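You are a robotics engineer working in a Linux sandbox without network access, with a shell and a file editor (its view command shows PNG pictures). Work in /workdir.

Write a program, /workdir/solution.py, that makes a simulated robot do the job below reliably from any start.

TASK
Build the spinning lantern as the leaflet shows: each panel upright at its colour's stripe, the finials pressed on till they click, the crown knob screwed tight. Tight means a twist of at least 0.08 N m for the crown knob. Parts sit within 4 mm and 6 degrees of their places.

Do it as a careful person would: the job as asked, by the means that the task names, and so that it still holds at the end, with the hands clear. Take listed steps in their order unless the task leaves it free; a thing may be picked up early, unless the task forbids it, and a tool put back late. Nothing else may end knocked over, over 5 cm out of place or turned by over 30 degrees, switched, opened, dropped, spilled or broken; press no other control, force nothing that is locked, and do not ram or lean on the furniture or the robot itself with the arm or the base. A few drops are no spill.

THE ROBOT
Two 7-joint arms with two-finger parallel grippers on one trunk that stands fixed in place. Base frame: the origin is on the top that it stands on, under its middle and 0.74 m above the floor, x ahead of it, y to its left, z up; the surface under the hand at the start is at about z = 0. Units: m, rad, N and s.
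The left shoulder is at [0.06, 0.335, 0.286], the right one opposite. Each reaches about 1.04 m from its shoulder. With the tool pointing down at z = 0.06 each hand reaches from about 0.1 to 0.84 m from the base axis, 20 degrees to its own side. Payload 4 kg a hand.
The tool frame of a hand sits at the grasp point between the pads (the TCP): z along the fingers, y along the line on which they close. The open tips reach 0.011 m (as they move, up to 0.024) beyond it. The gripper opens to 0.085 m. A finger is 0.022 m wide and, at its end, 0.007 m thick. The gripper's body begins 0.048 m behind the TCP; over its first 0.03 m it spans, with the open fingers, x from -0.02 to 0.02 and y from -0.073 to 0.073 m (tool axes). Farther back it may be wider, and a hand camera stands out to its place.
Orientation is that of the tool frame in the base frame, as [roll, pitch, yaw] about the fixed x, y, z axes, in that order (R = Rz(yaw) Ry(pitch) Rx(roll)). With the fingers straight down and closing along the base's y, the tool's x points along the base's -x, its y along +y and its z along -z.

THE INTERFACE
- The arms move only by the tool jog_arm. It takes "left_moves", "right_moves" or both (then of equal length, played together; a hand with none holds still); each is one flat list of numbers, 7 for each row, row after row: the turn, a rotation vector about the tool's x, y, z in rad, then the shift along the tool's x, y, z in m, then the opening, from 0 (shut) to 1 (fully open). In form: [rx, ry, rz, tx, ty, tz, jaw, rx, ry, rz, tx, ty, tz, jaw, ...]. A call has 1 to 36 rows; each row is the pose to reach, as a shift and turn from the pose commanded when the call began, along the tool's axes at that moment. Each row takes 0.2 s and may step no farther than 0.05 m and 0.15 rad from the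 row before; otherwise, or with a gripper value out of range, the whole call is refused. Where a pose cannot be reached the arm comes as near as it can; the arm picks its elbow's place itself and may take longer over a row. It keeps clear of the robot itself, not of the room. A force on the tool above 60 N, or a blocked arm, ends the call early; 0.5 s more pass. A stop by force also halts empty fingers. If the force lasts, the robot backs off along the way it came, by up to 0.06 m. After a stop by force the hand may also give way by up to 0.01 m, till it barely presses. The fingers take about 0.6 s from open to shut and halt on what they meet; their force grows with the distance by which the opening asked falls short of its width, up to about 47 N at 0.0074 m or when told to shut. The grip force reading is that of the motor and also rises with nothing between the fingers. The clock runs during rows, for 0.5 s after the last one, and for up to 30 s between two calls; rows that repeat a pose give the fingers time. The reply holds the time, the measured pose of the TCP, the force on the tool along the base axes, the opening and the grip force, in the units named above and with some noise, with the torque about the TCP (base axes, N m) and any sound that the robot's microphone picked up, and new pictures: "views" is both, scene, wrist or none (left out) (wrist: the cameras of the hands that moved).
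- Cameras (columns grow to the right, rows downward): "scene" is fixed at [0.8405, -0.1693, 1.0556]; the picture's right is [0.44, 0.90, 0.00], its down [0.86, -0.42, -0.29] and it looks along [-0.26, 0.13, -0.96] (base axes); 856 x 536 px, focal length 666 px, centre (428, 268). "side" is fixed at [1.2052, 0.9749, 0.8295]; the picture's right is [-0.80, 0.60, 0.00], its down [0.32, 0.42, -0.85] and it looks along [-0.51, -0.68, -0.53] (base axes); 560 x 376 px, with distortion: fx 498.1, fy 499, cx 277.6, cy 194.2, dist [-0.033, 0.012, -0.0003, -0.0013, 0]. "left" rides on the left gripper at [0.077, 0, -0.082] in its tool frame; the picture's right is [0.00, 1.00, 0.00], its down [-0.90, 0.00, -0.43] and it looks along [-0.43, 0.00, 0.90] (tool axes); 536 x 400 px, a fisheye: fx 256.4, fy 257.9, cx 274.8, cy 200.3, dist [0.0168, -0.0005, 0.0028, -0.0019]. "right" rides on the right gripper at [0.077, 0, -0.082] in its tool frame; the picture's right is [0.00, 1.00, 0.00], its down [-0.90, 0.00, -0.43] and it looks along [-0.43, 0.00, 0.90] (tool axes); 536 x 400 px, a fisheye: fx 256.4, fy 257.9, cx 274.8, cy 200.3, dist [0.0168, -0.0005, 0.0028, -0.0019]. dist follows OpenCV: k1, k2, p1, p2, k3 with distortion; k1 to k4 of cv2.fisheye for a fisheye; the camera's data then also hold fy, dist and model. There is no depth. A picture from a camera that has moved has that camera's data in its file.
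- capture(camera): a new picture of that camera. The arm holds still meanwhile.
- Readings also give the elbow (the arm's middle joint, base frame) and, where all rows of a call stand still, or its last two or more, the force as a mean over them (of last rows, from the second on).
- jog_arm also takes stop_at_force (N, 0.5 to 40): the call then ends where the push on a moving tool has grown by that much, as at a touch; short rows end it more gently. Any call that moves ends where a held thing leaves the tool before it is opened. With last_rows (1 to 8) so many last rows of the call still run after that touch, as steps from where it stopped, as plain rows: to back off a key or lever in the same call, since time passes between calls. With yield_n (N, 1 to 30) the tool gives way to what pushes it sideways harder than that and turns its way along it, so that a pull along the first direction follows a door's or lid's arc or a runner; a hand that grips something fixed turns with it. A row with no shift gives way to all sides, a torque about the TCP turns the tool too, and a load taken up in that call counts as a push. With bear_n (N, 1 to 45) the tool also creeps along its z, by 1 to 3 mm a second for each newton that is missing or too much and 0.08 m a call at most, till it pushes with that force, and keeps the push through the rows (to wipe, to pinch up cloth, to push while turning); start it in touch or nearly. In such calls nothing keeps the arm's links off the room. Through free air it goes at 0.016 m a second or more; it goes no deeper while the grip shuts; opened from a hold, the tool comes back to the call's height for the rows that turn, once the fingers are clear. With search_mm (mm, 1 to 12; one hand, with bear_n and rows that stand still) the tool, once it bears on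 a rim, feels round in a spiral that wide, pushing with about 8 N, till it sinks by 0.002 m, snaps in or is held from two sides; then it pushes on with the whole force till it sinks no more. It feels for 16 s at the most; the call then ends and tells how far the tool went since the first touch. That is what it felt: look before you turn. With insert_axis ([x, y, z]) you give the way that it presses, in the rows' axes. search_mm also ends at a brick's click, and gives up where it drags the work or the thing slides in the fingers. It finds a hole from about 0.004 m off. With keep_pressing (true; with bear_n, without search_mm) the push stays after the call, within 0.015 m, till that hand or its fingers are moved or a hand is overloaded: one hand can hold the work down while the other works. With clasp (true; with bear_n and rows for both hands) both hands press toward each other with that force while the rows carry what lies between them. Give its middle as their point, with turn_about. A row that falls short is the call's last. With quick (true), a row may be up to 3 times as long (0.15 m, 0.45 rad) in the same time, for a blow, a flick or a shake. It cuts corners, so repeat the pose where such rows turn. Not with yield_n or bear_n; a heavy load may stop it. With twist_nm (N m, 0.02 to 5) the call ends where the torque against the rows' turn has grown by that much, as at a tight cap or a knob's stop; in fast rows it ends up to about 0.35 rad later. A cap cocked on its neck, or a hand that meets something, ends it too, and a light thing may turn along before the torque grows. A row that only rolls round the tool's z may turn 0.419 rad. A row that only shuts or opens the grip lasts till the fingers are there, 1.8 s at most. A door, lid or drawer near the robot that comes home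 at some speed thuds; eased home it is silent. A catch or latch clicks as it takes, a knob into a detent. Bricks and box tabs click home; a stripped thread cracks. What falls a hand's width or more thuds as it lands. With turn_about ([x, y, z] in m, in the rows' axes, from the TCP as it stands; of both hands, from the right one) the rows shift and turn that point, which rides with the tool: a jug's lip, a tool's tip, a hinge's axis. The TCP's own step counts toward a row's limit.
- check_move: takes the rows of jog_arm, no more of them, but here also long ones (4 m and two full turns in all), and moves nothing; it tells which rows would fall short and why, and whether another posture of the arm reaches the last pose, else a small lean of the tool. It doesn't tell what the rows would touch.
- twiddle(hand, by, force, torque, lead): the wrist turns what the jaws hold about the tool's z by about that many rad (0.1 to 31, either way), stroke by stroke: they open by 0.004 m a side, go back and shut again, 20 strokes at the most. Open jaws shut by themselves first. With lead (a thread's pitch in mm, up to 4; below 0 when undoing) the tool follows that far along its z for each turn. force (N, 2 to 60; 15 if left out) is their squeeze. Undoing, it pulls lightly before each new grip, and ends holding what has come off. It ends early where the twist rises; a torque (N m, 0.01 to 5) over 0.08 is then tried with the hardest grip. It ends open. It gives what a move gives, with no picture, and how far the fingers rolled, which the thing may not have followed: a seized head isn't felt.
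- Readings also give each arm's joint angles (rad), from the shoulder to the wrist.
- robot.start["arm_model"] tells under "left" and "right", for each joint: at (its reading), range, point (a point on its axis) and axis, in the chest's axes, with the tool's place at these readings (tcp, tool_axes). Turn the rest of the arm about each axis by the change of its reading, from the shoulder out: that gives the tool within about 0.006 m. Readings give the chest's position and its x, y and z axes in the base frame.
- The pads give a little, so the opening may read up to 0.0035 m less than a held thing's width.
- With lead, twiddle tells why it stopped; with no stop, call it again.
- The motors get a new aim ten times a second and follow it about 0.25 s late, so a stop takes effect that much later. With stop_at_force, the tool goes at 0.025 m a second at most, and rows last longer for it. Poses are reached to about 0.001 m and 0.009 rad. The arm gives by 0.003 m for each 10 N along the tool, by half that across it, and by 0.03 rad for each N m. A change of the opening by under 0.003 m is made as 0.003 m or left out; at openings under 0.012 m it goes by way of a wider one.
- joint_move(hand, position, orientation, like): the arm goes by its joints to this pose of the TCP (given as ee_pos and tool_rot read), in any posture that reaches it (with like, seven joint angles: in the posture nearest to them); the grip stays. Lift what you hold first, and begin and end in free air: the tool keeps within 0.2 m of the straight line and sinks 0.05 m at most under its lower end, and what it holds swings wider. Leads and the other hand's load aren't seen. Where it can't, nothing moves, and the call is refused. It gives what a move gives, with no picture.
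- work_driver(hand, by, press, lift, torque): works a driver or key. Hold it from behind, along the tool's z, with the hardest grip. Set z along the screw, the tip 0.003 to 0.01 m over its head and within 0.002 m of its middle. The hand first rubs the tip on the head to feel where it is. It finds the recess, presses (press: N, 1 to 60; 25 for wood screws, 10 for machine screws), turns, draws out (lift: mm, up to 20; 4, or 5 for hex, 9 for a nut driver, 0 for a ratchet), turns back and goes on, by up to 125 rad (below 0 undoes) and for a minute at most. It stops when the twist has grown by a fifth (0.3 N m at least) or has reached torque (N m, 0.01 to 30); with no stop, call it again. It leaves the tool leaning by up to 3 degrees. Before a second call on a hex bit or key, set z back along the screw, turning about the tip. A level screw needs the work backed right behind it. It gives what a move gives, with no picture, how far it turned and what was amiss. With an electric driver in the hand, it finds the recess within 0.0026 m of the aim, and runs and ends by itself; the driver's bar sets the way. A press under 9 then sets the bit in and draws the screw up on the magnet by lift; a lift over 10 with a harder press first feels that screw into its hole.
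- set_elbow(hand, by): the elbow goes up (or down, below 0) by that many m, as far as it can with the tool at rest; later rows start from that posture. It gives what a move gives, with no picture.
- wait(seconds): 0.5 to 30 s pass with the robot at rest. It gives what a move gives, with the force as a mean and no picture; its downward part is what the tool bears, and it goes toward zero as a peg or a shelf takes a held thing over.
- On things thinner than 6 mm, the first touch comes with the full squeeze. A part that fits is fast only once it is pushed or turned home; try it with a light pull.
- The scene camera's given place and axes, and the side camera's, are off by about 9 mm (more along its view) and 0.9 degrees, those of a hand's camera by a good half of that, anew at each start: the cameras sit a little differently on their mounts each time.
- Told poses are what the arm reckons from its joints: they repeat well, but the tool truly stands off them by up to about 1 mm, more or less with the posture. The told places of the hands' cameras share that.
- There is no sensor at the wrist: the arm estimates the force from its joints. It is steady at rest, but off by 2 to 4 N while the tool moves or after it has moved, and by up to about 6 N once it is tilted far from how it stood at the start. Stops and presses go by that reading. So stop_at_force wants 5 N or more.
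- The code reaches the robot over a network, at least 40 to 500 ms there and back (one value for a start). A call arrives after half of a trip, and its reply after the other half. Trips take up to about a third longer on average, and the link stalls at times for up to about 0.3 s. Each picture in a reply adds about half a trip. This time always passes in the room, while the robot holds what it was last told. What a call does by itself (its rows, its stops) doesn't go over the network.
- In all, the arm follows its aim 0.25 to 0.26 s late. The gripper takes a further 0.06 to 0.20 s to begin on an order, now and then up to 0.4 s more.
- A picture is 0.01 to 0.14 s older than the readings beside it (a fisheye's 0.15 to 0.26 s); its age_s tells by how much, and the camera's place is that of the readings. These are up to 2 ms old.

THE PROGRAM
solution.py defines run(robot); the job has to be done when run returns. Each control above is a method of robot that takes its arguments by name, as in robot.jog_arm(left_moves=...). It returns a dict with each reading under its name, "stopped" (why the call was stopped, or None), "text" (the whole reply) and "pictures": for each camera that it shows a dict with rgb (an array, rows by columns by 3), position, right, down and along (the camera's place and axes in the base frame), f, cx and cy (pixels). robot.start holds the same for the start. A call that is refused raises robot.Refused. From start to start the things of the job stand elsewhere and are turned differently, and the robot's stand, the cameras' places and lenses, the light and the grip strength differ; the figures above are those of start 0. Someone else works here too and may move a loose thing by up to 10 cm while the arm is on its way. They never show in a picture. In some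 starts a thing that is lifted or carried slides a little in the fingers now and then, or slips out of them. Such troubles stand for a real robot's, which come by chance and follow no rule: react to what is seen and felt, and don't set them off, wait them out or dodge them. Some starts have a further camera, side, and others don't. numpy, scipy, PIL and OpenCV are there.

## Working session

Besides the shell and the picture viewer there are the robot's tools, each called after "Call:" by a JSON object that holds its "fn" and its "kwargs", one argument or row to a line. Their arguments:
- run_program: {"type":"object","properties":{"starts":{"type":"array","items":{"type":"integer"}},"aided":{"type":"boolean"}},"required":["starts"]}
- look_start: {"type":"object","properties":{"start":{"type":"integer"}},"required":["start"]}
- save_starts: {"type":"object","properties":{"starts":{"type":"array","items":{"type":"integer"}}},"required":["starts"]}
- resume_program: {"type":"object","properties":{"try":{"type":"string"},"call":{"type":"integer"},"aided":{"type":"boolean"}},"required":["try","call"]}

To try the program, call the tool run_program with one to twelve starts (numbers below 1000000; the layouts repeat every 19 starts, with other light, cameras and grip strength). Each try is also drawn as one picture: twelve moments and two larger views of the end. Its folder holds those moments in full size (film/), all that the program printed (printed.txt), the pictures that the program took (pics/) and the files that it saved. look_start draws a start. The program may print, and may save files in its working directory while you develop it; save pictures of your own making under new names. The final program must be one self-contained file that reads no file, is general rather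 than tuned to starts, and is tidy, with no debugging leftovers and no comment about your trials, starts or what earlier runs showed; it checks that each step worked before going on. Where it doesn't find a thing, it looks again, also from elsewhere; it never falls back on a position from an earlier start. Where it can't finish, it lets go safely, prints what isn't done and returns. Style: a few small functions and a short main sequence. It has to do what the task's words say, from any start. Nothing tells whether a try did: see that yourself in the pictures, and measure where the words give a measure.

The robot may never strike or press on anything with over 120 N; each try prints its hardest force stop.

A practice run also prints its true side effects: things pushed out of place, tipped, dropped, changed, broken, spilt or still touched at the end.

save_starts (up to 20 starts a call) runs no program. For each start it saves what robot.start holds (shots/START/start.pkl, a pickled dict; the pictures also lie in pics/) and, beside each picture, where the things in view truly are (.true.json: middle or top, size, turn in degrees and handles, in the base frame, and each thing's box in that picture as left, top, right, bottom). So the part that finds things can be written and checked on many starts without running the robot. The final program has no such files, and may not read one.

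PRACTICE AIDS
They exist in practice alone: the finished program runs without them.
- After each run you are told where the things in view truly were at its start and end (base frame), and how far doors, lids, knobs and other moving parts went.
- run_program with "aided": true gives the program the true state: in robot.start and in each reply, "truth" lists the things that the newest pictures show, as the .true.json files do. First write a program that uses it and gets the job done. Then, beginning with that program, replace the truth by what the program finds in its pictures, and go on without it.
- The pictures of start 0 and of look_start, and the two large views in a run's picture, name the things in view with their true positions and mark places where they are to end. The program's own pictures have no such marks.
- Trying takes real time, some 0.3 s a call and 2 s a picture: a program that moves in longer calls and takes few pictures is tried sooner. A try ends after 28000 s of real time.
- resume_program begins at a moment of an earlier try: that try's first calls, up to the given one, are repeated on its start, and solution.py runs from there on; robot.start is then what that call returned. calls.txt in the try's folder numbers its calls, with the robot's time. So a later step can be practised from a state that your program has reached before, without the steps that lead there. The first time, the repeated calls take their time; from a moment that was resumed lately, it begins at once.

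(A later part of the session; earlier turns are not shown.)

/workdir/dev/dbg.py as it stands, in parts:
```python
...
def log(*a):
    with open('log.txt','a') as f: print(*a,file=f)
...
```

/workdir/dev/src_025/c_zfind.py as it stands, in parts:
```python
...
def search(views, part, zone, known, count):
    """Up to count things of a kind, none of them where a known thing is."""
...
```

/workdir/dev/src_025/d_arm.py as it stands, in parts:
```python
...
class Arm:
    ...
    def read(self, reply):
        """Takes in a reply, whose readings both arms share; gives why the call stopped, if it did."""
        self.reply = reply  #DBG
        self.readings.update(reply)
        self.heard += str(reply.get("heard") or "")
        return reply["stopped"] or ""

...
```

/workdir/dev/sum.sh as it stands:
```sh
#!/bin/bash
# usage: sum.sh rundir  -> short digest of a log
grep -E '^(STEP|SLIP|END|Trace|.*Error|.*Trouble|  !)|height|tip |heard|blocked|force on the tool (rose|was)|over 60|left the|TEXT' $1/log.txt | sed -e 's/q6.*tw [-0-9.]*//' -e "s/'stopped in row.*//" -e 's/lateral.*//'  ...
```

Call:
{"fn": "run_program", "kwargs": {
  "starts": [77,89,93,65,57,78,60,61,62,63,64,66]
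}}

```text
start 77: the program ran to its end; ended at 1044 s after 489 calls; force stops 0; side effects: none; picture: runs/025_start77/film.png
truly, at the start (base frame, m): lantern plinth middle [0.541, 0.108, 0.013], turned -58.0 degrees; battery tea light middle [0.444, -0.273, 0.016], turned 33.0 degrees; battery tea light middle [0.669, -0.111, 0.019], turned -17.0 degrees; lantern spindle middle [0.565, 0.27, 0.068], turned 90.0 degrees; picture drum middle [0.6, -0.087, 0.028], turned 91.0 degrees; vane wheel middle [0.466, -0.074, 0.018], turned 86.0 degrees; grooved post middle [0.669, 0.27, 0.082], turned 90.0 degrees; grooved post middle [0.617, 0.27, 0.082], turned 90.0 degrees; grooved post middle [0.513, 0.27, 0.082], turned 90.0 degrees; grooved post middle [0.461, 0.27, 0.082], turned 90.0 degrees; red lantern panel middle [0.666, -0.22, 0.061], turned 91.0 degrees; yellow lantern panel middle [0.608, -0.222, 0.061], turned 91.0 degrees; green lantern panel middle [0.55, -0.223, 0.061], turned 91.0 degrees; blue lantern panel middle [0.492, -0.224, 0.061], turned 91.0 degrees; roof frame middle [0.48, 0.479, 0.023], turned -144.0 degrees; corner finial middle [0.67, 0.33, 0.019], turned 90.0 degrees
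truly, at the end (base frame, m): lantern plinth middle [0.541, 0.108, 0.013], turned -57.0 degrees; battery tea light middle [0.555, 0.085, 0.029], turned 74.0 degrees; lantern spindle middle [0.541, 0.108, 0.068], turned 84.0 degrees; picture drum middle [0.541, 0.108, 0.091], turned 146.0 degrees; vane wheel middle [0.541, 0.108, 0.121], turned 46.0 degrees; grooved post middle [0.465, 0.125, 0.081], turned 32.0 degrees; grooved post middle [0.618, 0.091, 0.081], turned 32.0 degrees; grooved post middle [0.524, 0.032, 0.081], turned 32.0 degrees; grooved post middle [0.558, 0.184, 0.081], turned 33.0 degrees; red lantern panel middle [0.494, 0.078, 0.079], turned 122.0 degrees; yellow lantern panel middle [0.571, 0.061, 0.079], turned -148.0 degrees; green lantern panel middle [0.588, 0.138, 0.079], turned 123.0 degrees; blue lantern panel middle [0.512, 0.155, 0.079], turned -148.0 degrees; roof frame middle [0.541, 0.108, 0.151], turned -148.0 degrees; corner finial middle [0.524, 0.032, 0.153], turned 56.0 degrees; corner finial middle [0.618, 0.091, 0.153], turned 15.0 degrees
Not done: no crown knob was found

start 89: the program ran to its end; ended at 1142 s after 438 calls; force stops 0; side effects: none; picture: runs/025_start89/film.png
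truly, at the start (base frame, m): lantern plinth middle [0.568, 0.111, 0.013], turned 165.0 degrees; battery tea light middle [0.704, -0.277, 0.016], turned -13.0 degrees; battery tea light middle [0.705, -0.21, 0.016], turned 71.0 degrees; lantern spindle middle [0.565, 0.27, 0.068], turned 90.0 degrees; picture drum middle [0.632, -0.064, 0.028], turned 90.0 degrees; vane wheel middle [0.487, -0.09, 0.018], turned 90.0 degrees; grooved post middle [0.669, 0.27, 0.082], turned 90.0 degrees; grooved post middle [0.617, 0.27, 0.082], turned 90.0 degrees; grooved post middle [0.513, 0.27, 0.082], turned 90.0 degrees; grooved post middle [0.461, 0.27, 0.082], turned 90.0 degrees; red lantern panel middle [0.65, -0.225, 0.061], turned 90.0 degrees; yellow lantern panel middle [0.592, -0.225, 0.061], turned 90.0 degrees; green lantern panel middle [0.534, -0.225, 0.061], turned 90.0 degrees; blue lantern panel middle [0.476, -0.225, 0.061], turned 90.0 degrees; roof frame middle [0.456, 0.472, 0.023], turned -159.0 degrees; corner finial middle [0.67, 0.33, 0.019], turned 90.0 degrees
truly, at the end (base frame, m): lantern plinth middle [0.568, 0.111, 0.013], turned 165.0 degrees; battery tea light middle [0.541, 0.118, 0.029], turned 18.0 degrees; battery tea light middle [0.595, 0.104, 0.029], turned 68.0 degrees; lantern spindle middle [0.568, 0.111, 0.068], turned 33.0 degrees; picture drum middle [0.568, 0.111, 0.091], turned 117.0 degrees; vane wheel middle [0.569, 0.111, 0.121], turned 175.0 degrees; grooved post middle [0.529, 0.178, 0.081], turned 75.0 degrees; grooved post middle [0.607, 0.043, 0.081], turned 76.0 degrees; grooved post middle [0.635, 0.15, 0.081], turned 76.0 degrees; grooved post middle [0.5, 0.072, 0.081], turned 76.0 degrees; red lantern panel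 middle [0.581, 0.164, 0.079], turned 166.0 degrees; yellow lantern panel middle [0.514, 0.125, 0.079], turned -105.0 degrees; green lantern panel middle [0.553, 0.058, 0.079], turned 165.0 degrees; blue lantern panel middle [0.621, 0.097, 0.079], turned -105.0 degrees; roof frame middle [0.568, 0.111, 0.151], turned 166.0 degrees; corner finial middle [0.635, 0.15, 0.153], turned 73.0 degrees

start 93: the program ran to its end; ended at 1287 s after 491 calls; force stops 0; side effects: none; picture: runs/025_start93/film.png
truly, at the start (base frame, m): lantern plinth middle [0.498, -0.002, 0.013], turned 90.0 degrees; battery tea light middle [0.693, -0.253, 0.019], turned -31.0 degrees; battery tea light middle [0.675, -0.162, 0.019], turned 0.0 degrees; lantern spindle middle [0.573, 0.164, 0.068], turned 94.0 degrees; picture drum middle [0.587, -0.19, 0.028], turned 90.0 degrees; vane wheel middle [0.448, -0.142, 0.018], turned -159.0 degrees; grooved post middle [0.676, 0.171, 0.082], turned 94.0 degrees; grooved post middle [0.624, 0.168, 0.082], turned 94.0 degrees; grooved post middle [0.521, 0.161, 0.082], turned 94.0 degrees; grooved post middle [0.469, 0.157, 0.082], turned 94.0 degrees; red lantern panel middle [0.65, -0.325, 0.061], turned 90.0 degrees; yellow lantern panel middle [0.592, -0.325, 0.061], turned 90.0 degrees; green lantern panel middle [0.534, -0.325, 0.061], turned 90.0 degrees; blue lantern panel middle [0.476, -0.325, 0.061], turned 90.0 degrees; roof frame middle [0.486, 0.347, 0.023], turned -73.0 degrees; corner finial middle [0.669, 0.214, 0.016], turned -173.0 degrees
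truly, at the end (base frame, m): lantern plinth middle [0.498, -0.002, 0.013], turned 90.0 degrees; battery tea light middle [0.498, -0.03, 0.029], turned -51.0 degrees; battery tea light middle [0.498, 0.027, 0.029], turned 58.0 degrees; lantern spindle middle [0.498, -0.001, 0.068], turned -158.0 degrees; picture drum middle [0.498, -0.001, 0.091], turned 93.0 degrees; vane wheel middle [0.497, -0.001, 0.121], turned -127.0 degrees; grooved post middle [0.553, -0.056, 0.081], turned 2.0 degrees; grooved post middle [0.442, 0.053, 0.081], turned 90.0 degrees; grooved post middle [0.443, -0.057, 0.081], turned 3.0 degrees; grooved post middle [0.552, 0.054, 0.081], turned 91.0 degrees; red lantern panel middle [0.553, -0.001, 0.079], turned -90.0 degrees; yellow lantern panel middle [0.497, 0.054, 0.079], turned 0.0 degrees; green lantern panel middle [0.442, -0.001, 0.079], turned 90.0 degrees; blue lantern panel middle [0.498, -0.057, 0.079], turned 0.0 degrees; roof frame middle [0.499, -0.001, 0.151], turned -90.0 degrees; corner finial middle [0.442, 0.053, 0.153], turned 118.0 degrees

start 65: the program ran to its end; ended at 1067 s after 443 calls; force stops 0; side effects: none; picture: runs/025_start65/film.png
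truly, at the start (base frame, m): lantern plinth middle [0.513, 0.113, 0.013], turned -86.0 degrees; battery tea light middle [0.678, -0.061, 0.019], turned -95.0 degrees; battery tea light middle [0.69, -0.174, 0.019], turned -96.0 degrees; lantern spindle middle [0.565, 0.27, 0.068], turned 90.0 degrees; picture drum middle [0.644, 0.002, 0.02], turned 96.0 degrees; vane wheel middle [0.523, -0.085, 0.018], turned 88.0 degrees; grooved post middle [0.669, 0.27, 0.082], turned 90.0 degrees; grooved post middle [0.617, 0.27, 0.082], turned 90.0 degrees; grooved post middle [0.513, 0.27, 0.082], turned 90.0 degrees; grooved post middle [0.461, 0.27, 0.082], turned 90.0 degrees; red lantern panel middle [0.65, -0.225, 0.061], turned 90.0 degrees; yellow lantern panel middle [0.592, -0.225, 0.061], turned 90.0 degrees; green lantern panel middle [0.534, -0.225, 0.061], turned 90.0 degrees; blue lantern panel middle [0.476, -0.225, 0.061], turned 90.0 degrees; roof frame middle [0.488, 0.456, 0.023], turned 19.0 degrees; corner finial middle [0.652, 0.332, 0.016], turned 1.0 degrees
truly, at the end (base frame, m): lantern plinth middle [0.513, 0.113, 0.013], turned -86.0 degrees; battery tea light middle [0.515, 0.085, 0.029], turned -75.0 degrees; battery tea light middle [0.512, 0.141, 0.029], turned -48.0 degrees; lantern spindle middle [0.514, 0.113, 0.068], turned 27.0 degrees; picture drum middle [0.514, 0.113, 0.091], turned 121.0 degrees; vane wheel middle [0.513, 0.113, 0.121], turned 70.0 degrees; grooved post middle [0.455, 0.164, 0.081], turned 3.0 degrees; grooved post middle [0.572, 0.061, 0.081], turned 94.0 degrees; grooved post middle [0.461, 0.055, 0.081], turned 94.0 degrees; grooved post middle [0.565, 0.171, 0.081], turned 94.0 degrees; red lantern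 panel middle [0.459, 0.11, 0.079], turned -87.0 degrees; yellow lantern panel middle [0.516, 0.058, 0.079], turned -177.0 degrees; green lantern panel middle [0.568, 0.117, 0.079], turned -87.0 degrees; blue lantern panel middle [0.51, 0.168, 0.079], turned -176.0 degrees; roof frame middle [0.514, 0.113, 0.151], turned 3.0 degrees; corner finial middle [0.455, 0.164, 0.153], turned 50.0 degrees

start 57: the program ran to its end; ended at 1144 s after 454 calls; force stops 0; side effects: none; picture: runs/025_start57/film.png
truly, at the start (base frame, m): lantern plinth middle [0.578, -0.002, 0.013], turned -10.0 degrees; battery tea light middle [0.665, -0.22, 0.019], turned 90.0 degrees; battery tea light middle [0.707, -0.144, 0.015], turned 28.0 degrees; lantern spindle middle [0.534, 0.159, 0.068], turned 89.0 degrees; picture drum middle [0.588, -0.147, 0.028], turned -58.0 degrees; vane wheel middle [0.487, -0.19, 0.018], turned 90.0 degrees; grooved post middle [0.638, 0.156, 0.082], turned 89.0 degrees; grooved post middle [0.586, 0.157, 0.082], turned 89.0 degrees; grooved post middle [0.482, 0.16, 0.082], turned 89.0 degrees; grooved post middle [0.43, 0.161, 0.082], turned 89.0 degrees; red lantern panel middle [0.65, -0.325, 0.061], turned 90.0 degrees; yellow lantern panel middle [0.592, -0.325, 0.061], turned 90.0 degrees; green lantern panel middle [0.534, -0.325, 0.061], turned 90.0 degrees; blue lantern panel middle [0.476, -0.325, 0.061], turned 90.0 degrees; roof frame middle [0.482, 0.391, 0.023], turned -143.0 degrees; corner finial middle [0.641, 0.216, 0.019], turned 89.0 degrees
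truly, at the end (base frame, m): lantern plinth middle [0.578, -0.002, 0.013], turned -10.0 degrees; battery tea light middle [0.607, -0.006, 0.029], turned -177.0 degrees; battery tea light middle [0.55, 0.003, 0.029], turned 10.0 degrees; lantern spindle middle [0.579, -0.002, 0.068], turned 24.0 degrees; picture drum middle [0.579, -0.002, 0.091], turned -37.0 degrees; vane wheel middle [0.579, -0.002, 0.121], turned 163.0 degrees; grooved post middle [0.623, -0.066, 0.081], turned 81.0 degrees; grooved post middle [0.642, 0.043, 0.081], turned 80.0 degrees; grooved post middle [0.533, 0.061, 0.081], turned 81.0 degrees; grooved post middle [0.515, -0.047, 0.081], turned 81.0 degrees; red lantern panel middle [0.569, -0.057, 0.079], turned -10.0 degrees; yellow lantern panel middle [0.633, -0.012, 0.079], turned -100.0 degrees; green lantern panel middle [0.588, 0.052, 0.079], turned 170.0 degrees; blue lantern panel middle [0.524, 0.007, 0.079], turned 80.0 degrees; roof frame middle [0.578, -0.002, 0.151], turned 81.0 degrees; corner finial middle [0.642, 0.043, 0.153], turned 120.0 degrees

start 78: the program ran to its end; ended at 1081 s after 440 calls; force stops 0; side effects: none; picture: runs/025_start78/film.png
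truly, at the start (base frame, m): lantern plinth middle [0.605, 0.013, 0.013], turned 18.0 degrees; battery tea light middle [0.704, -0.327, 0.016], turned -134.0 degrees; battery tea light middle [0.683, -0.226, 0.019], turned 95.0 degrees; lantern spindle middle [0.547, 0.165, 0.068], turned 89.0 degrees; picture drum middle [0.587, -0.19, 0.028], turned 90.0 degrees; vane wheel middle [0.501, -0.176, 0.018], turned 71.0 degrees; grooved post middle [0.651, 0.163, 0.082], turned 89.0 degrees; grooved post middle [0.599, 0.164, 0.082], turned 89.0 degrees; grooved post middle [0.495, 0.166, 0.082], turned 89.0 degrees; grooved post middle [0.443, 0.167, 0.082], turned 89.0 degrees; red lantern panel middle [0.65, -0.325, 0.061], turned 90.0 degrees; yellow lantern panel middle [0.592, -0.325, 0.061], turned 90.0 degrees; green lantern panel middle [0.534, -0.325, 0.061], turned 90.0 degrees; blue lantern panel middle [0.476, -0.325, 0.061], turned 90.0 degrees; roof frame middle [0.468, 0.355, 0.023], turned -79.0 degrees; corner finial middle [0.653, 0.223, 0.019], turned 89.0 degrees
truly, at the end (base frame, m): lantern plinth middle [0.605, 0.013, 0.013], turned 18.0 degrees; battery tea light middle [0.578, 0.004, 0.029], turned -125.0 degrees; battery tea light middle [0.632, 0.022, 0.029], turned -169.0 degrees; lantern spindle middle [0.605, 0.013, 0.068], turned 103.0 degrees; picture drum middle [0.605, 0.013, 0.091], turned 117.0 degrees; vane wheel middle [0.605, 0.013, 0.121], turned 28.0 degrees; grooved post middle [0.674, -0.023, 0.081], turned 20.0 degrees; grooved post middle [0.569, -0.056, 0.081], turned 110.0 degrees; grooved post middle [0.641, 0.082, 0.081], turned 18.0 degrees; grooved post middle [0.535, 0.048, 0.081], turned 18.0 degrees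; red lantern panel middle [0.622, -0.04, 0.079], turned -162.0 degrees; yellow lantern panel middle [0.657, 0.03, 0.079], turned -72.0 degrees; green lantern panel middle [0.588, 0.066, 0.079], turned -162.0 degrees; blue lantern panel middle [0.552, -0.003, 0.079], turned 108.0 degrees; roof frame middle [0.605, 0.014, 0.151], turned 18.0 degrees; corner finial middle [0.641, 0.082, 0.153], turned 78.0 degrees

start 60: the program ran to its end; ended at 1237 s after 474 calls; force stops 0; side effects: none; picture: runs/025_start60/film.png
truly, at the start (base frame, m): lantern plinth middle [0.555, 0.004, 0.013], turned 25.0 degrees; battery tea light middle [0.678, -0.187, 0.019], turned -101.0 degrees; battery tea light middle [0.705, -0.293, 0.016], turned 168.0 degrees; lantern spindle middle [0.565, 0.17, 0.068], turned 90.0 degrees; picture drum middle [0.581, -0.187, 0.028], turned 94.0 degrees; vane wheel middle [0.476, -0.166, 0.018], turned -178.0 degrees; grooved post middle [0.669, 0.17, 0.082], turned 90.0 degrees; grooved post middle [0.617, 0.17, 0.082], turned 90.0 degrees; grooved post middle [0.513, 0.17, 0.082], turned 90.0 degrees; grooved post middle [0.461, 0.17, 0.082], turned 90.0 degrees; red lantern panel middle [0.653, -0.317, 0.061], turned 94.0 degrees; yellow lantern panel middle [0.595, -0.321, 0.061], turned 94.0 degrees; green lantern panel middle [0.537, -0.325, 0.061], turned 94.0 degrees; blue lantern panel middle [0.479, -0.328, 0.061], turned 94.0 degrees; roof frame middle [0.503, 0.294, 0.023], turned 63.0 degrees; corner finial middle [0.67, 0.23, 0.019], turned 90.0 degrees
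truly, at the end (base frame, m): lantern plinth middle [0.555, 0.004, 0.013], turned 25.0 degrees; battery tea light middle [0.581, 0.016, 0.029], turned -91.0 degrees; battery tea light middle [0.531, -0.008, 0.029], turned 179.0 degrees; lantern spindle middle [0.556, 0.004, 0.068], turned 27.0 degrees; picture drum middle [0.556, 0.004, 0.091], turned 107.0 degrees; vane wheel middle [0.556, 0.004, 0.121], turned -131.0 degrees; grooved post middle [0.482, 0.03, 0.081], turned 26.0 degrees; grooved post middle [0.629, -0.023, 0.081], turned 27.0 degrees; grooved post middle [0.582, 0.077, 0.081], turned 24.0 degrees; grooved post middle [0.529, -0.069, 0.081], turned 26.0 degrees; red lantern panel middle [0.579, -0.046, 0.079], turned -155.0 degrees; yellow lantern panel middle [0.605, 0.028, 0.079], turned 115.0 degrees; green lantern panel middle [0.532, 0.054, 0.079], turned -155.0 degrees; blue lantern panel middle [0.505, -0.019, 0.079], turned -65.0 degrees; roof frame middle [0.556, 0.004, 0.151], turned 25.0 degrees; corner finial middle [0.529, -0.069, 0.153], turned 70.0 degrees

start 61: the program ran to its end; ended at 1371 s after 548 calls; force stops 0; side effects: none; picture: runs/025_start61/film.png
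truly, at the start (base frame, m): lantern plinth middle [0.502, 0.002, 0.013], turned 179.0 degrees; battery tea light middle [0.681, -0.216, 0.019], turned -13.0 degrees; battery tea light middle [0.693, -0.388, 0.019], turned -105.0 degrees; lantern spindle middle [0.563, 0.162, 0.068], turned 97.0 degrees; picture drum middle [0.637, -0.044, 0.02], turned -147.0 degrees; vane wheel middle [0.487, -0.19, 0.018], turned 90.0 degrees; grooved post middle [0.666, 0.174, 0.082], turned 97.0 degrees; grooved post middle [0.615, 0.168, 0.082], turned 97.0 degrees; grooved post middle [0.511, 0.156, 0.082], turned 97.0 degrees; grooved post middle [0.46, 0.15, 0.082], turned 97.0 degrees; red lantern panel middle [0.65, -0.325, 0.061], turned 90.0 degrees; yellow lantern panel middle [0.592, -0.325, 0.061], turned 90.0 degrees; green lantern panel middle [0.534, -0.325, 0.061], turned 90.0 degrees; blue lantern panel middle [0.476, -0.325, 0.061], turned 90.0 degrees; roof frame middle [0.491, 0.299, 0.023], turned 97.0 degrees; corner finial middle [0.639, 0.234, 0.016], turned -116.0 degrees
truly, at the end (base frame, m): lantern plinth middle [0.502, 0.002, 0.013], turned 179.0 degrees; battery tea light middle [0.475, 0.003, 0.029], turned 15.0 degrees; battery tea light middle [0.53, 0.001, 0.029], turned -58.0 degrees; lantern spindle middle [0.502, 0.002, 0.068], turned 26.0 degrees; picture drum middle [0.502, 0.002, 0.091], turned -101.0 degrees; vane wheel middle [0.502, 0.002, 0.121], turned 113.0 degrees; grooved post middle [0.556, -0.055, 0.081], turned 89.0 degrees; grooved post middle [0.558, 0.056, 0.081], turned 89.0 degrees; grooved post middle [0.446, -0.052, 0.081], turned 89.0 degrees; grooved post middle [0.448, 0.058, 0.081], turned 90.0 degrees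; red lantern panel middle [0.504, 0.057, 0.079], turned 179.0 degrees; yellow lantern panel middle [0.447, 0.003, 0.079], turned 88.0 degrees; green lantern panel middle [0.5, -0.053, 0.079], turned -1.0 degrees; blue lantern panel middle [0.558, 0.001, 0.079], turned 88.0 degrees; roof frame middle [0.502, 0.002, 0.151], turned 89.0 degrees; corner finial middle [0.448, 0.058, 0.153], turned 145.0 degrees

start 62: the program ran to its end; ended at 1119 s after 482 calls; force stops 0; side effects: none; picture: runs/025_start62/film.png
truly, at the start (base frame, m): lantern plinth middle [0.606, 0.013, 0.013], turned 74.0 degrees; battery tea light middle [0.665, -0.22, 0.019], turned 90.0 degrees; battery tea light middle [0.665, -0.158, 0.019], turned 90.0 degrees; lantern spindle middle [0.556, 0.171, 0.068], turned 89.0 degrees; picture drum middle [0.581, -0.176, 0.028], turned -149.0 degrees; vane wheel middle [0.479, -0.149, 0.018], turned 95.0 degrees; grooved post middle [0.66, 0.169, 0.082], turned 89.0 degrees; grooved post middle [0.608, 0.17, 0.082], turned 89.0 degrees; grooved post middle [0.504, 0.172, 0.082], turned 89.0 degrees; grooved post middle [0.452, 0.173, 0.082], turned 89.0 degrees; red lantern panel middle [0.65, -0.325, 0.061], turned 90.0 degrees; yellow lantern panel middle [0.592, -0.325, 0.061], turned 90.0 degrees; green lantern panel middle [0.534, -0.325, 0.061], turned 90.0 degrees; blue lantern panel middle [0.476, -0.325, 0.061], turned 90.0 degrees; roof frame middle [0.504, 0.317, 0.023], turned 89.0 degrees; corner finial middle [0.635, 0.221, 0.016], turned 26.0 degrees
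truly, at the end (base frame, m): lantern plinth middle [0.606, 0.013, 0.013], turned 74.0 degrees; battery tea light middle [0.614, 0.04, 0.029], turned 175.0 degrees; battery tea light middle [0.598, -0.014, 0.029], turned 119.0 degrees; lantern spindle middle [0.606, 0.013, 0.068], turned 22.0 degrees; picture drum middle [0.606, 0.012, 0.091], turned 60.0 degrees; vane wheel middle [0.606, 0.013, 0.121], turned 160.0 degrees; grooved post middle [0.643, -0.056, 0.081], turned 76.0 degrees; grooved post middle [0.674, 0.05, 0.081], turned 75.0 degrees; grooved post middle [0.568, 0.081, 0.081], turned 75.0 degrees; grooved post middle [0.537, -0.025, 0.081], turned 76.0 degrees; red lantern panel middle [0.659, -0.002, 0.079], turned -106.0 degrees; yellow lantern panel middle [0.621, 0.066, 0.079], turned 164.0 degrees; green lantern panel middle [0.554, 0.029, 0.079], turned 74.0 degrees; blue lantern panel middle [0.591, -0.041, 0.079], turned 164.0 degrees; roof frame middle [0.607, 0.013, 0.151], turned 74.0 degrees; corner finial middle [0.537, -0.025, 0.153], turned 57.0 degrees

start 63: the program ran to its end; ended at 1343 s after 507 calls; force stops 0; side effects: none; picture: runs/025_start63/film.png
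truly, at the start (base frame, m): lantern plinth middle [0.556, 0.081, 0.013], turned 177.0 degrees; battery tea light middle [0.704, -0.33, 0.016], turned 43.0 degrees; battery tea light middle [0.567, -0.186, 0.019], turned 36.0 degrees; lantern spindle middle [0.565, 0.22, 0.068], turned 90.0 degrees; picture drum middle [0.592, -0.118, 0.028], turned 161.0 degrees; vane wheel middle [0.463, -0.113, 0.018], turned -22.0 degrees; grooved post middle [0.669, 0.22, 0.082], turned 90.0 degrees; grooved post middle [0.617, 0.22, 0.082], turned 90.0 degrees; grooved post middle [0.513, 0.22, 0.082], turned 90.0 degrees; grooved post middle [0.461, 0.22, 0.082], turned 90.0 degrees; red lantern panel middle [0.65, -0.275, 0.061], turned 90.0 degrees; yellow lantern panel middle [0.592, -0.275, 0.061], turned 90.0 degrees; green lantern panel middle [0.534, -0.275, 0.061], turned 90.0 degrees; blue lantern panel middle [0.476, -0.275, 0.061], turned 90.0 degrees; roof frame middle [0.544, 0.434, 0.023], turned -85.0 degrees; corner finial middle [0.67, 0.28, 0.019], turned 90.0 degrees
truly, at the end (base frame, m): lantern plinth middle [0.556, 0.081, 0.013], turned 177.0 degrees; battery tea light middle [0.585, 0.08, 0.029], turned 51.0 degrees; battery tea light middle [0.527, 0.083, 0.029], turned 172.0 degrees; lantern spindle middle [0.556, 0.082, 0.068], turned 24.0 degrees; picture drum middle [0.557, 0.082, 0.091], turned -174.0 degrees; vane wheel middle [0.557, 0.082, 0.121], turned -24.0 degrees; grooved post middle [0.609, 0.024, 0.081], turned 88.0 degrees; grooved post middle [0.498, 0.029, 0.081], turned 88.0 degrees; grooved post middle [0.503, 0.139, 0.081], turned 88.0 degrees; grooved post middle [0.613, 0.134, 0.081], turned 88.0 degrees; red lantern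 panel middle [0.558, 0.137, 0.079], turned 178.0 degrees; yellow lantern panel middle [0.5, 0.084, 0.079], turned 87.0 degrees; green lantern panel middle [0.553, 0.026, 0.079], turned 178.0 degrees; blue lantern panel middle [0.611, 0.08, 0.079], turned -92.0 degrees; roof frame middle [0.556, 0.082, 0.151], turned -92.0 degrees; corner finial middle [0.609, 0.024, 0.153], turned 103.0 degrees

start 64: the program ran to its end; ended at 1169 s after 476 calls; force stops 0; side effects: none; picture: runs/025_start64/film.png
truly, at the start (base frame, m): lantern plinth middle [0.534, 0.061, 0.013], turned -23.0 degrees; battery tea light middle [0.697, -0.208, 0.016], turned -35.0 degrees; battery tea light middle [0.683, -0.116, 0.019], turned 99.0 degrees; lantern spindle middle [0.555, 0.222, 0.068], turned 91.0 degrees; picture drum middle [0.581, -0.139, 0.028], turned 90.0 degrees; vane wheel middle [0.46, -0.111, 0.018], turned 47.0 degrees; grooved post middle [0.659, 0.223, 0.082], turned 91.0 degrees; grooved post middle [0.607, 0.223, 0.082], turned 91.0 degrees; grooved post middle [0.503, 0.221, 0.082], turned 91.0 degrees; grooved post middle [0.451, 0.221, 0.082], turned 91.0 degrees; red lantern panel middle [0.644, -0.274, 0.061], turned 90.0 degrees; yellow lantern panel middle [0.586, -0.274, 0.061], turned 90.0 degrees; green lantern panel middle [0.528, -0.273, 0.061], turned 90.0 degrees; blue lantern panel middle [0.47, -0.273, 0.061], turned 90.0 degrees; roof frame middle [0.472, 0.377, 0.023], turned -151.0 degrees; corner finial middle [0.66, 0.283, 0.019], turned 91.0 degrees
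truly, at the end (base frame, m): lantern plinth middle [0.534, 0.061, 0.013], turned -23.0 degrees; battery tea light middle [0.508, 0.071, 0.029], turned -31.0 degrees; battery tea light middle [0.56, 0.051, 0.029], turned 107.0 degrees; lantern spindle middle [0.534, 0.061, 0.068], turned 102.0 degrees; picture drum middle [0.534, 0.061, 0.091], turned 98.0 degrees; vane wheel middle [0.534, 0.061, 0.121], turned 59.0 degrees; grooved post middle [0.505, 0.133, 0.081], turned 67.0 degrees; grooved post middle [0.563, -0.011, 0.081], turned 68.0 degrees; grooved post middle [0.606, 0.09, 0.081], turned 69.0 degrees; grooved post middle [0.462, 0.032, 0.081], turned 68.0 degrees; red lantern panel middle [0.512, 0.011, 0.079], turned -24.0 degrees; yellow lantern panel middle [0.584, 0.039, 0.079], turned -114.0 degrees; green lantern panel middle [0.556, 0.112, 0.079], turned 157.0 degrees; blue lantern panel middle [0.483, 0.083, 0.079], turned -114.0 degrees; roof frame middle [0.533, 0.062, 0.151], turned 157.0 degrees; corner finial middle [0.606, 0.09, 0.153], turned 123.0 degrees

start 66: the program ran to its end; ended at 1274 s after 497 calls; force stops 0; side effects: none; picture: runs/025_start66/film.png
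truly, at the start (base frame, m): lantern plinth middle [0.503, 0.075, 0.013], turned -84.0 degrees; battery tea light middle [0.683, -0.069, 0.019], turned -29.0 degrees; battery tea light middle [0.706, -0.256, 0.015], turned -27.0 degrees; lantern spindle middle [0.565, 0.27, 0.068], turned 90.0 degrees; picture drum middle [0.614, -0.062, 0.028], turned -177.0 degrees; vane wheel middle [0.487, -0.09, 0.018], turned 90.0 degrees; grooved post middle [0.669, 0.27, 0.082], turned 90.0 degrees; grooved post middle [0.617, 0.27, 0.082], turned 90.0 degrees; grooved post middle [0.513, 0.27, 0.082], turned 90.0 degrees; grooved post middle [0.461, 0.27, 0.082], turned 90.0 degrees; red lantern panel middle [0.65, -0.225, 0.061], turned 90.0 degrees; yellow lantern panel middle [0.592, -0.225, 0.061], turned 90.0 degrees; green lantern panel middle [0.534, -0.225, 0.061], turned 90.0 degrees; blue lantern panel middle [0.476, -0.225, 0.061], turned 90.0 degrees; roof frame middle [0.455, 0.416, 0.023], turned -100.0 degrees; corner finial middle [0.663, 0.318, 0.016], turned -44.0 degrees
truly, at the end (base frame, m): lantern plinth middle [0.503, 0.075, 0.013], turned -85.0 degrees; battery tea light middle [0.506, 0.048, 0.029], turned -11.0 degrees; battery tea light middle [0.5, 0.104, 0.029], turned 21.0 degrees; lantern spindle middle [0.503, 0.076, 0.068], turned 83.0 degrees; picture drum middle [0.503, 0.076, 0.091], turned -168.0 degrees; vane wheel middle [0.503, 0.076, 0.121], turned 73.0 degrees; grooved post middle [0.443, 0.125, 0.081], turned 4.0 degrees; grooved post middle [0.553, 0.135, 0.081], turned 94.0 degrees; grooved post middle [0.562, 0.025, 0.081], turned 96.0 degrees; grooved post middle [0.452, 0.016, 0.081], turned 5.0 degrees; red lantern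 panel middle [0.447, 0.07, 0.079], turned 95.0 degrees; yellow lantern panel middle [0.507, 0.02, 0.079], turned 5.0 degrees; green lantern panel middle [0.558, 0.08, 0.079], turned -85.0 degrees; blue lantern panel middle [0.498, 0.131, 0.079], turned -175.0 degrees; roof frame middle [0.503, 0.075, 0.151], turned -174.0 degrees; corner finial middle [0.443, 0.125, 0.153], turned 108.0 degrees
```

```bash
cd /workdir; cat dev/digest.sh; dev/digest.sh 025 110 2>&1 | grep -v tumbled | cut -c1-700; ls runs/025_start77/film | head -20
```

```text
#!/bin/bash
# usage: digest.sh RUN [width]
for r in /workdir/runs/$(printf %03d $((10#$1)))_*; do echo "== $(basename $r) $(cat $r/printed.txt | tr '\n' ' ')"; /workdir/dev/sum.sh $r ${2:-150} | grep -vE '^STEP [0-9]+ [a-z ]+ #[0-9]+ \|   height -?[0-2]\.[0-9] ( \|   tip at -?[01]\.[0-9])?$' | grep -vE '^$|^END' | sed -e 's/ *TEXT fingers rolled: \([0-9.]*\) | strokes: [0-9]*/ roll \1/' -e 's/| stopped: the twist at the wrist rose to the torque asked for/TIGHT/' -e 's/ \[[-0-9., ]*\]$//' | awk '/^ +roll/{printf "%s",$0;next}{printf "\n%s",$0}'; echo; done
== 025_start57 

STEP 3 drum #111 |   height -3.1  roll 15.533 roll 12.566 roll 9.652 TIGHT [
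   END wall 2465
== 025_start60 

STEP 11 yellow panel #273
     ! not sighted |   height -0.8  roll 15.533 roll 12.741 roll 9.652 TIGHT [
   END wall 2537
== 025_start61 

STEP 3 drum #111 |   height -4.6 
STEP 14 finial #307 |   height -6.8  |   tip at -1.0
STEP 15 finial #328
     ! not sighted
       l #349 play16  t 768.6 p [0.6345 0.2698 0.0847] err [0.0 -0.0 0.0 | 0.0 -0.0 -0.0] gap 0.0088 0.1 F [-2.  
   SLIP finial [634.5 269.8 84.7 | 136.7 -78.7 42.0] |   height 2.8 
     ! lantern not seen ('[459.3 -11.2 0.0 | 0.0 -0.0 178.4]', 0.3124790075811771, 218) |   tip at -0.2
STEP 16 finial #389
     ! not sighted |   height 1.7  |   tip at -0.5
STEP 18 crown knob #503
     ! lantern not seen ('[405.7 -30.1 -0.0 | 0.0 -0.0 87.5]', 0.19664716406566457, 240) |   height 4.1 
     ! caught; now height 4.4 |   height 4.1 
     ! caught; now height 4.5
     ! lantern not seen ('[516.2 -144.7 0.0 | -0.0 -0.0 178.9]', 0.23606747333979627, 198) |   height 3.3 
     ! caught; now height 4.1 |   height 4.1 
     ! caught; now height 3.9
     ! lantern not seen ('[435.3 -7.6 -0.0 | -0.0 -0.0 1.9]', 0.22141743221668767, 224) |   height -0.5  roll 16.057 roll 12.566 roll 8.762 TIGHT [
   END wall 2678
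== 025_start62 

STEP 3 drum #109
     ! not sighted |   height -0.0  roll 15.533 roll 12.566 roll 9.652 TIGHT [
   END wall 2398
== 025_start63 

STEP 3 drum #111 |   height -4.0 
STEP 12 red panel #268
     ! not sighted |   height -0.4 
STEP 15 finial #337
     ! not sighted |   height 1.0  |   tip at 1.3
STEP 18 crown knob #435
     ! not sighted |   height 4.3 
     ! caught; now height 4.8 |   height 4.5 
     ! caught; now height 4.8 |   height 4.3 
     ! caught; now height 3.9 |   height 4.7 
     ! caught; now height 4.2 |   height 0.6  roll 15.882 roll 12.566 roll 8.762 TIGHT [
   END wall 2762
== 025_start64 

STEP 3 drum #107 |   height 54.7 
     ! caught; now height 54.7 |   height 54.5 
     ! caught; now height 54.4 |   height 54.7 
     ! caught; now height 54.6 |   height -1.3 
STEP 10 green panel #255 |   height 3.5 
     ! caught; now height 1.9
STEP 18 crown knob #434
     ! not sighted |   height 0.9  roll 16.057 roll 12.566 roll 8.779 TIGHT [
   END wall 2483
== 025_start65 

STEP 3 drum #109 |   height -5.1  roll 16.057 roll 12.566 roll 8.779 TIGHT [
   END wall 2263
== 025_start66 

STEP 18 crown knob #452
     ! not sighted |   height 1.4  roll 16.406 roll 12.566 roll 8.325 TIGHT [
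   END wall 2633
== 025_start77 Not done: no crown knob was found 

STEP 17 finial #376
     ! not sighted |   height -1.0  |   tip at -1.2
STEP 18 crown knob #418 |   height 4.4 
     ! caught; now height 4.5 |   height 3.7 
     ! caught; now height 3.3 |   height 3.5 
     ! caught; now height 2.0
       l #442 twiddle t 919.1 p [0.5432 0.1087 0.1922] err [-0.0 0.0 0.0 | -0.0 -0.0 0.0] gap 0.0 33.6 F [ 0.2 -0
         TEXT heard: thud | fingers rolled: 3.316 | strokes: 2 | stopped: the grip shut on nothing [-0.04, 0.04, 
     ! not confirmed
   END wall 2107
== 025_start78 

STEP 1 tea light #79 |   height 6.6 
     ! caught; now height 6.3 |   height 0.2  roll 15.708 roll 12.566 roll 9.442 TIGHT [
   END wall 2368
== 025_start89 

STEP 3 drum #107 |   height -3.3 
STEP 15 finial #331
       l #337 play6  t 754.9 p [0.6694 0.3304 0.0729] err [0.0 0.0 0.0 | 0.0 0.0 0.0] gap 0.0092 0.1 F [ 2.3 -2.7
     ! grab failed
     ! not sighted |   height 1.3  |   tip at 0.9 roll 15.708 roll 12.566 roll 8.779 TIGHT [
   END wall 2331
== 025_start93 
 roll 15.708 roll 12.566 roll 9.442 TIGHT [
   END wall 2556
00_0s.png
01_37s.png
02_61s.png
03_129s.png
04_189s.png
05_265s.png
06_331s.png
07_460s.png
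08_637s.png
09_831s.png
10_925s.png
11_1044s.png
```

View /workdir/runs/025_start77/film.png

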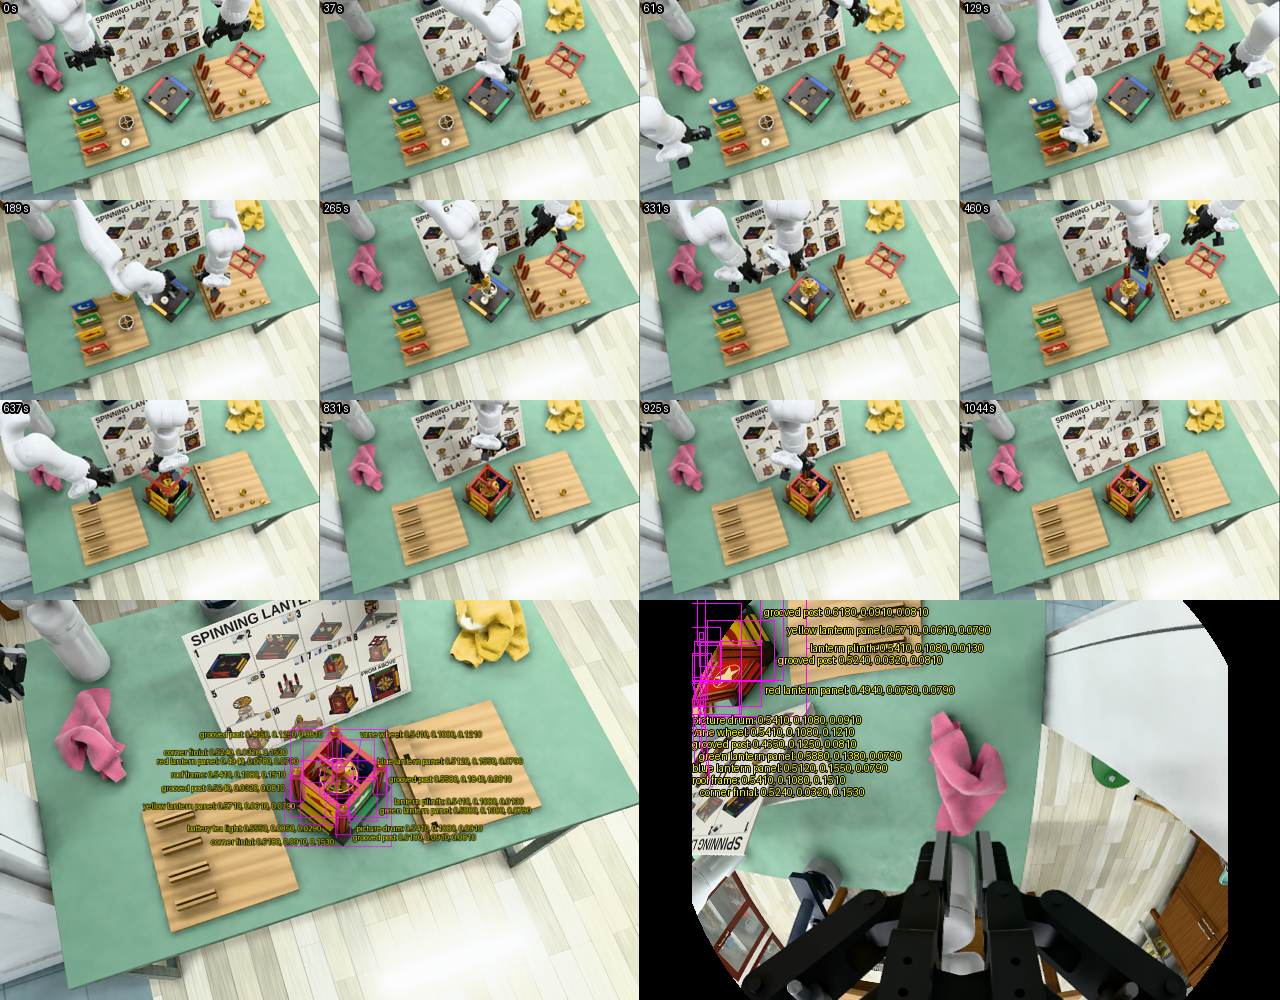

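```bash
cd /workdir; cat > /tmp/k1.py <<'E'
import glob,re,sys
for d in sorted(glob.glob('/workdir/runs/016_*')+glob.glob('/workdir/runs/025_*')):
    L=open(d+'/log.txt').read().split('STEP 18')
    if len(L)<2: continue
    L=L[1].split('\n'); o=[]; 
    for i,l in enumerate(L):
        if l.startswith('PICK'): pk=l
        if 'fit lantern' in l: lan=re.search(r'sup (\S+)',l)[1]
        if 'fit load' in l: ld=re.search(r'sup (\S+)',l)[1]
        if 'in hand change' in l: ch=l.split('[')[1].split('|')[0]
        if 'fit host' in l: ho=re.search(r'sup (\S+)',l)[1]
        if 'offsets' in l: of=l.split('[[')[1].rsplit(',',1)[0]
        if re.match(r'    [lr] #',l): last=l
        if l.startswith('   height'):
            tw=re.search(r'q7 (\S+)',last)[1]
            print(d[-11:],last[4],'q7',tw,'lan',lan,'ld',ld,'ch',ch,'ho',ho,'of',of,'|',l.split('height')[1].replace('lateral',''))
E
python3 /tmp/k1.py | cut -c1-150
```

```text
016_start47 l q7 -0.3 lan 0.55/877 ld 0.71/54 ch -0.0 -0.1 0.2  ho 0.54/566 of -0.5, -0.1 |  4.6  [-0.2403 -0.3316]
016_start47 l q7 -0.3 lan 0.55/875 ld 0.72/54 ch -0.1 -0.0 0.5  ho 0.53/563 of -0.5, -0.1 |  4.7  [-0.5411 -0.5757]
016_start47 l q7 -0.3 lan 0.56/869 ld 0.80/54 ch -0.0 0.1 0.4  ho 0.55/558 of -0.5, -0.0 |  1.0  [ 0.8828 -0.5518]
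016_start48 l q7 -0.1 lan 0.56/865 ld 0.61/55 ch -0.0 -0.4 0.4  ho 0.62/592 of 0.1, 0.2 |  -0.2  [ 0.3842 -0.13  ]
016_start49 l q7 -0.2 lan 0.59/903 ld 0.75/62 ch 0.0 -0.3 0.1  ho 0.61/608 of -0.1, 0.1 |  0.5  [ 0.7145 -0.5984]
016_start50 l q7 -0.0 lan 0.52/844 ld 0.81/55 ch -0.0 0.1 0.1  ho 0.55/560 of -0.2, 0.1 |  1.0  [0.5275 0.3436]
016_start52 l q7 0.1 lan 0.52/857 ld 0.77/58 ch -0.0 -0.1 0.8  ho 0.54/573 of -0.5, 0.4 |  0.2  [ 0.0528 -0.4791]
016_start53 l q7 0.0 lan 0.54/946 ld 0.88/52 ch -0.0 0.3 0.3  ho 0.59/581 of 0.1, 0.3 |  3.6  [0.1143 0.3219]
016_start53 l q7 0.0 lan 0.54/942 ld 0.89/53 ch -0.0 -0.0 0.3  ho 0.58/582 of 0.2, 0.2 |  3.5  [0.1038 0.573 ]
016_start53 l q7 0.0 lan 0.54/921 ld 0.84/53 ch 0.0 -0.0 0.3  ho 0.59/579 of 0.1, 0.2 |  3.8  [1.5062 0.1829]
016_start53 l q7 0.0 lan 0.55/941 ld 0.86/53 ch 0.0 0.0 0.2  ho 0.58/577 of 0.1, 0.3 |  3.3  [-1.3436 -0.4651]
016_start53 l q7 0.0 lan 0.52/922 ld 0.86/53 ch 0.0 -0.0 0.3  ho 0.59/584 of 0.1, 0.2 |  3.8  [-0.4516  2.5136]
016_start53 l q7 0.0 lan 0.53/918 ld 0.85/55 ch -0.0 -0.1 0.4  ho 0.60/581 of 0.0, 0.2 |  3.3  [ 0.1235 -1.213 ]
016_start53 l q7 0.0 lan 0.52/931 ld 0.83/53 ch -0.0 0.3 -0.3  ho 0.58/577 of 0.1, 0.2 |  4.1  [0.7011 0.1892]
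016_start53 l q7 -0.0 lan 0.51/917 ld 0.84/52 ch -0.0 0.0 0.3  ho 0.59/580 of 0.2, 0.3 |  3.9  [0.6725 0.5817]
016_start53 l q7 -0.0 lan 0.52/914 ld 0.91/53 ch -0.0 0.0 0.3  ho 0.59/575 of 0.1, 0.2 |  4.4  [ 2.7692 -0.2387]
016_start53 l q7 -0.0 lan 0.53/914 ld 0.88/54 ch -0.0 0.0 0.2  ho 0.58/577 of 0.1, 0.3 |  4.0  [-1.3741 -0.1872]
016_start53 l q7 -0.0 lan 0.53/918 ld 0.91/53 ch -0.0 0.0 0.3  ho 0.59/584 of 0.1, 0.2 |  4.2  [0.3551 2.2649]
016_start53 l q7 -0.0 lan 0.53/920 ld 0.89/53 ch -0.0 -0.0 0.3  ho 0.58/579 of 0.1, 0.1 |  0.4  [ 0.3706 -1.2722]
016_start54 l q7 -0.0 lan 0.57/886 ld 0.77/60 ch -0.0 0.1 -0.7  ho 0.61/589 of -0.1, 0.0 |  1.1  [-0.0136  0.1959]
016_start58 l q7 -0.1 lan 0.58/867 ld 0.83/55 ch 0.0 0.1 0.2  ho 0.60/590 of -0.2, -0.3 |  -0.1  [ 0.1786 -0.5215]
016_start59 l q7 -0.1 lan 0.61/829 ld 0.91/51 ch 0.0 0.3 0.1  ho 0.56/546 of -0.5, -0.2 |  0.3  [ 0.1168 -0.6334]
025_start57 l q7 0.2 lan 0.44/993 ld 0.87/63 ch -0.0 0.3 -0.4  ho 0.46/611 of -0.8, 0.0 |  0.6  [-0.1026 -0.0878]
025_start60 l q7 0.1 lan 0.53/976 ld 0.84/59 ch 0.0 0.0 0.4  ho 0.55/612 of -0.3, -0.1 |  0.6  [ 0.3426 -0.1866]
025_start61 l q7 -0.0 lan 0.39/966 ld 0.61/56 ch -0.0 0.4 0.6  ho 0.48/576 of -0.5, 0.1 |  4.1  [-0.2186 -0.3357]
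025_start61 l q7 -0.0 lan 0.41/962 ld 0.60/56 ch -0.0 -0.2 0.3  ho 0.49/568 of -0.3, -0.3 |  4.1  [-0.314  -1.1065]
025_start61 l q7 -0.0 lan 0.40/959 ld 0.58/55 ch -0.0 -0.1 0.5  ho 0.47/565 of -0.4, 0.1 |  3.3  [ 1.8052 -0.1117]
025_start61 l q7 -0.0 lan 0.41/948 ld 0.48/55 ch -0.0 -0.1 0.2  ho 0.51/559 of -0.2, -0.2 |  4.1  [-1.1814 -0.825 ]
025_start61 l q7 -0.1 lan 0.38/916 ld 0.47/56 ch -0.0 -0.1 0.4  ho 0.46/556 of -0.2, 0.1 |  -0.5  [0.4694 0.5737]
025_start62 l q7 0.0 lan 0.57/966 ld 0.89/59 ch 0.0 0.3 0.0  ho 0.55/605 of 0.2, -0.2 |  0.4  [0.86   0.0813]
025_start63 l q7 -0.0 lan 0.47/962 ld 0.69/51 ch -0.0 0.4 -0.1  ho 0.48/560 of -0.3, -0.6 |  4.3  [ 0.0591 -1.3184]
025_start63 l q7 -0.0 lan 0.49/971 ld 0.69/50 ch -0.0 -0.0 0.3  ho 0.50/550 of -0.3, -0.6 |  4.5  [ 0.151  -0.7963]
025_start63 l q7 -0.0 lan 0.46/933 ld 0.65/51 ch 0.0 0.1 0.0  ho 0.47/552 of -0.4, -0.8 |  4.3  [ 0.8639 -0.9247]
025_start63 l q7 -0.0 lan 0.47/920 ld 0.58/51 ch 0.0 -0.4 -0.6  ho 0.46/540 of -0.3, -0.8 |  4.7  [-1.3876 -1.6231]
025_start63 l q7 -0.0 lan 0.47/918 ld 0.61/51 ch 0.0 -0.1 -0.1  ho 0.47/540 of -0.3, -0.7 |  0.6  [ 1.3673 -0.3399]
025_start64 l q7 -0.2 lan 0.62/950 ld 0.89/56 ch -0.0 0.1 -0.4  ho 0.58/600 of -0.1, 0.1 |  0.9  [-0.1943 -0.1542]
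025_start65 l q7 0.1 lan 0.54/829 ld 0.84/52 ch -0.0 -0.1 0.4  ho 0.54/559 of -0.2, 0.5 |  0.2  [0.4417 0.0133]
025_start66 l q7 -0.5 lan 0.64/971 ld 0.74/62 ch -0.0 0.2 -0.1  ho 0.67/612 of -0.0, 0.0 |  1.4  [-0.0016 -0.2902]
025_start77 l q7 0.1 lan 0.47/869 ld 0.73/54 ch -0.2 0.7 0.1  ho 0.55/545 of -0.1, 0.1 |  4.4  [0.231  0.4217]
025_start77 l q7 0.1 lan 0.48/862 ld 0.77/54 ch -0.1 -0.1 0.5  ho 0.56/539 of -0.1, 0.4 |  3.7  [-0.4606  0.4665]
025_start77 l q7 0.1 lan 0.47/848 ld 0.78/53 ch 0.0 -0.1 -0.1  ho 0.54/528 of -0.1, 0.2 |  3.5  [2.1943 0.4075]
025_start78 l q7 -0.2 lan 0.54/940 ld 0.81/62 ch -0.0 0.3 -0.0  ho 0.59/610 of -0.4, 0.3 |  0.9  [-0.1092  0.064 ]
025_start89 l q7 0.2 lan 0.56/900 ld 0.94/53 ch -0.0 0.4 -1.5  ho 0.52/586 of -0.1, 0.2 |  0.7  [ 0.637  -0.6346]
025_start93 l q7 0.1 lan 0.56/898 ld 0.72/56 ch -0.0 0.5 -0.2  ho 0.61/573 of -0.0, 0.2 |  1.3  [ 0.238  -0.2507]
```

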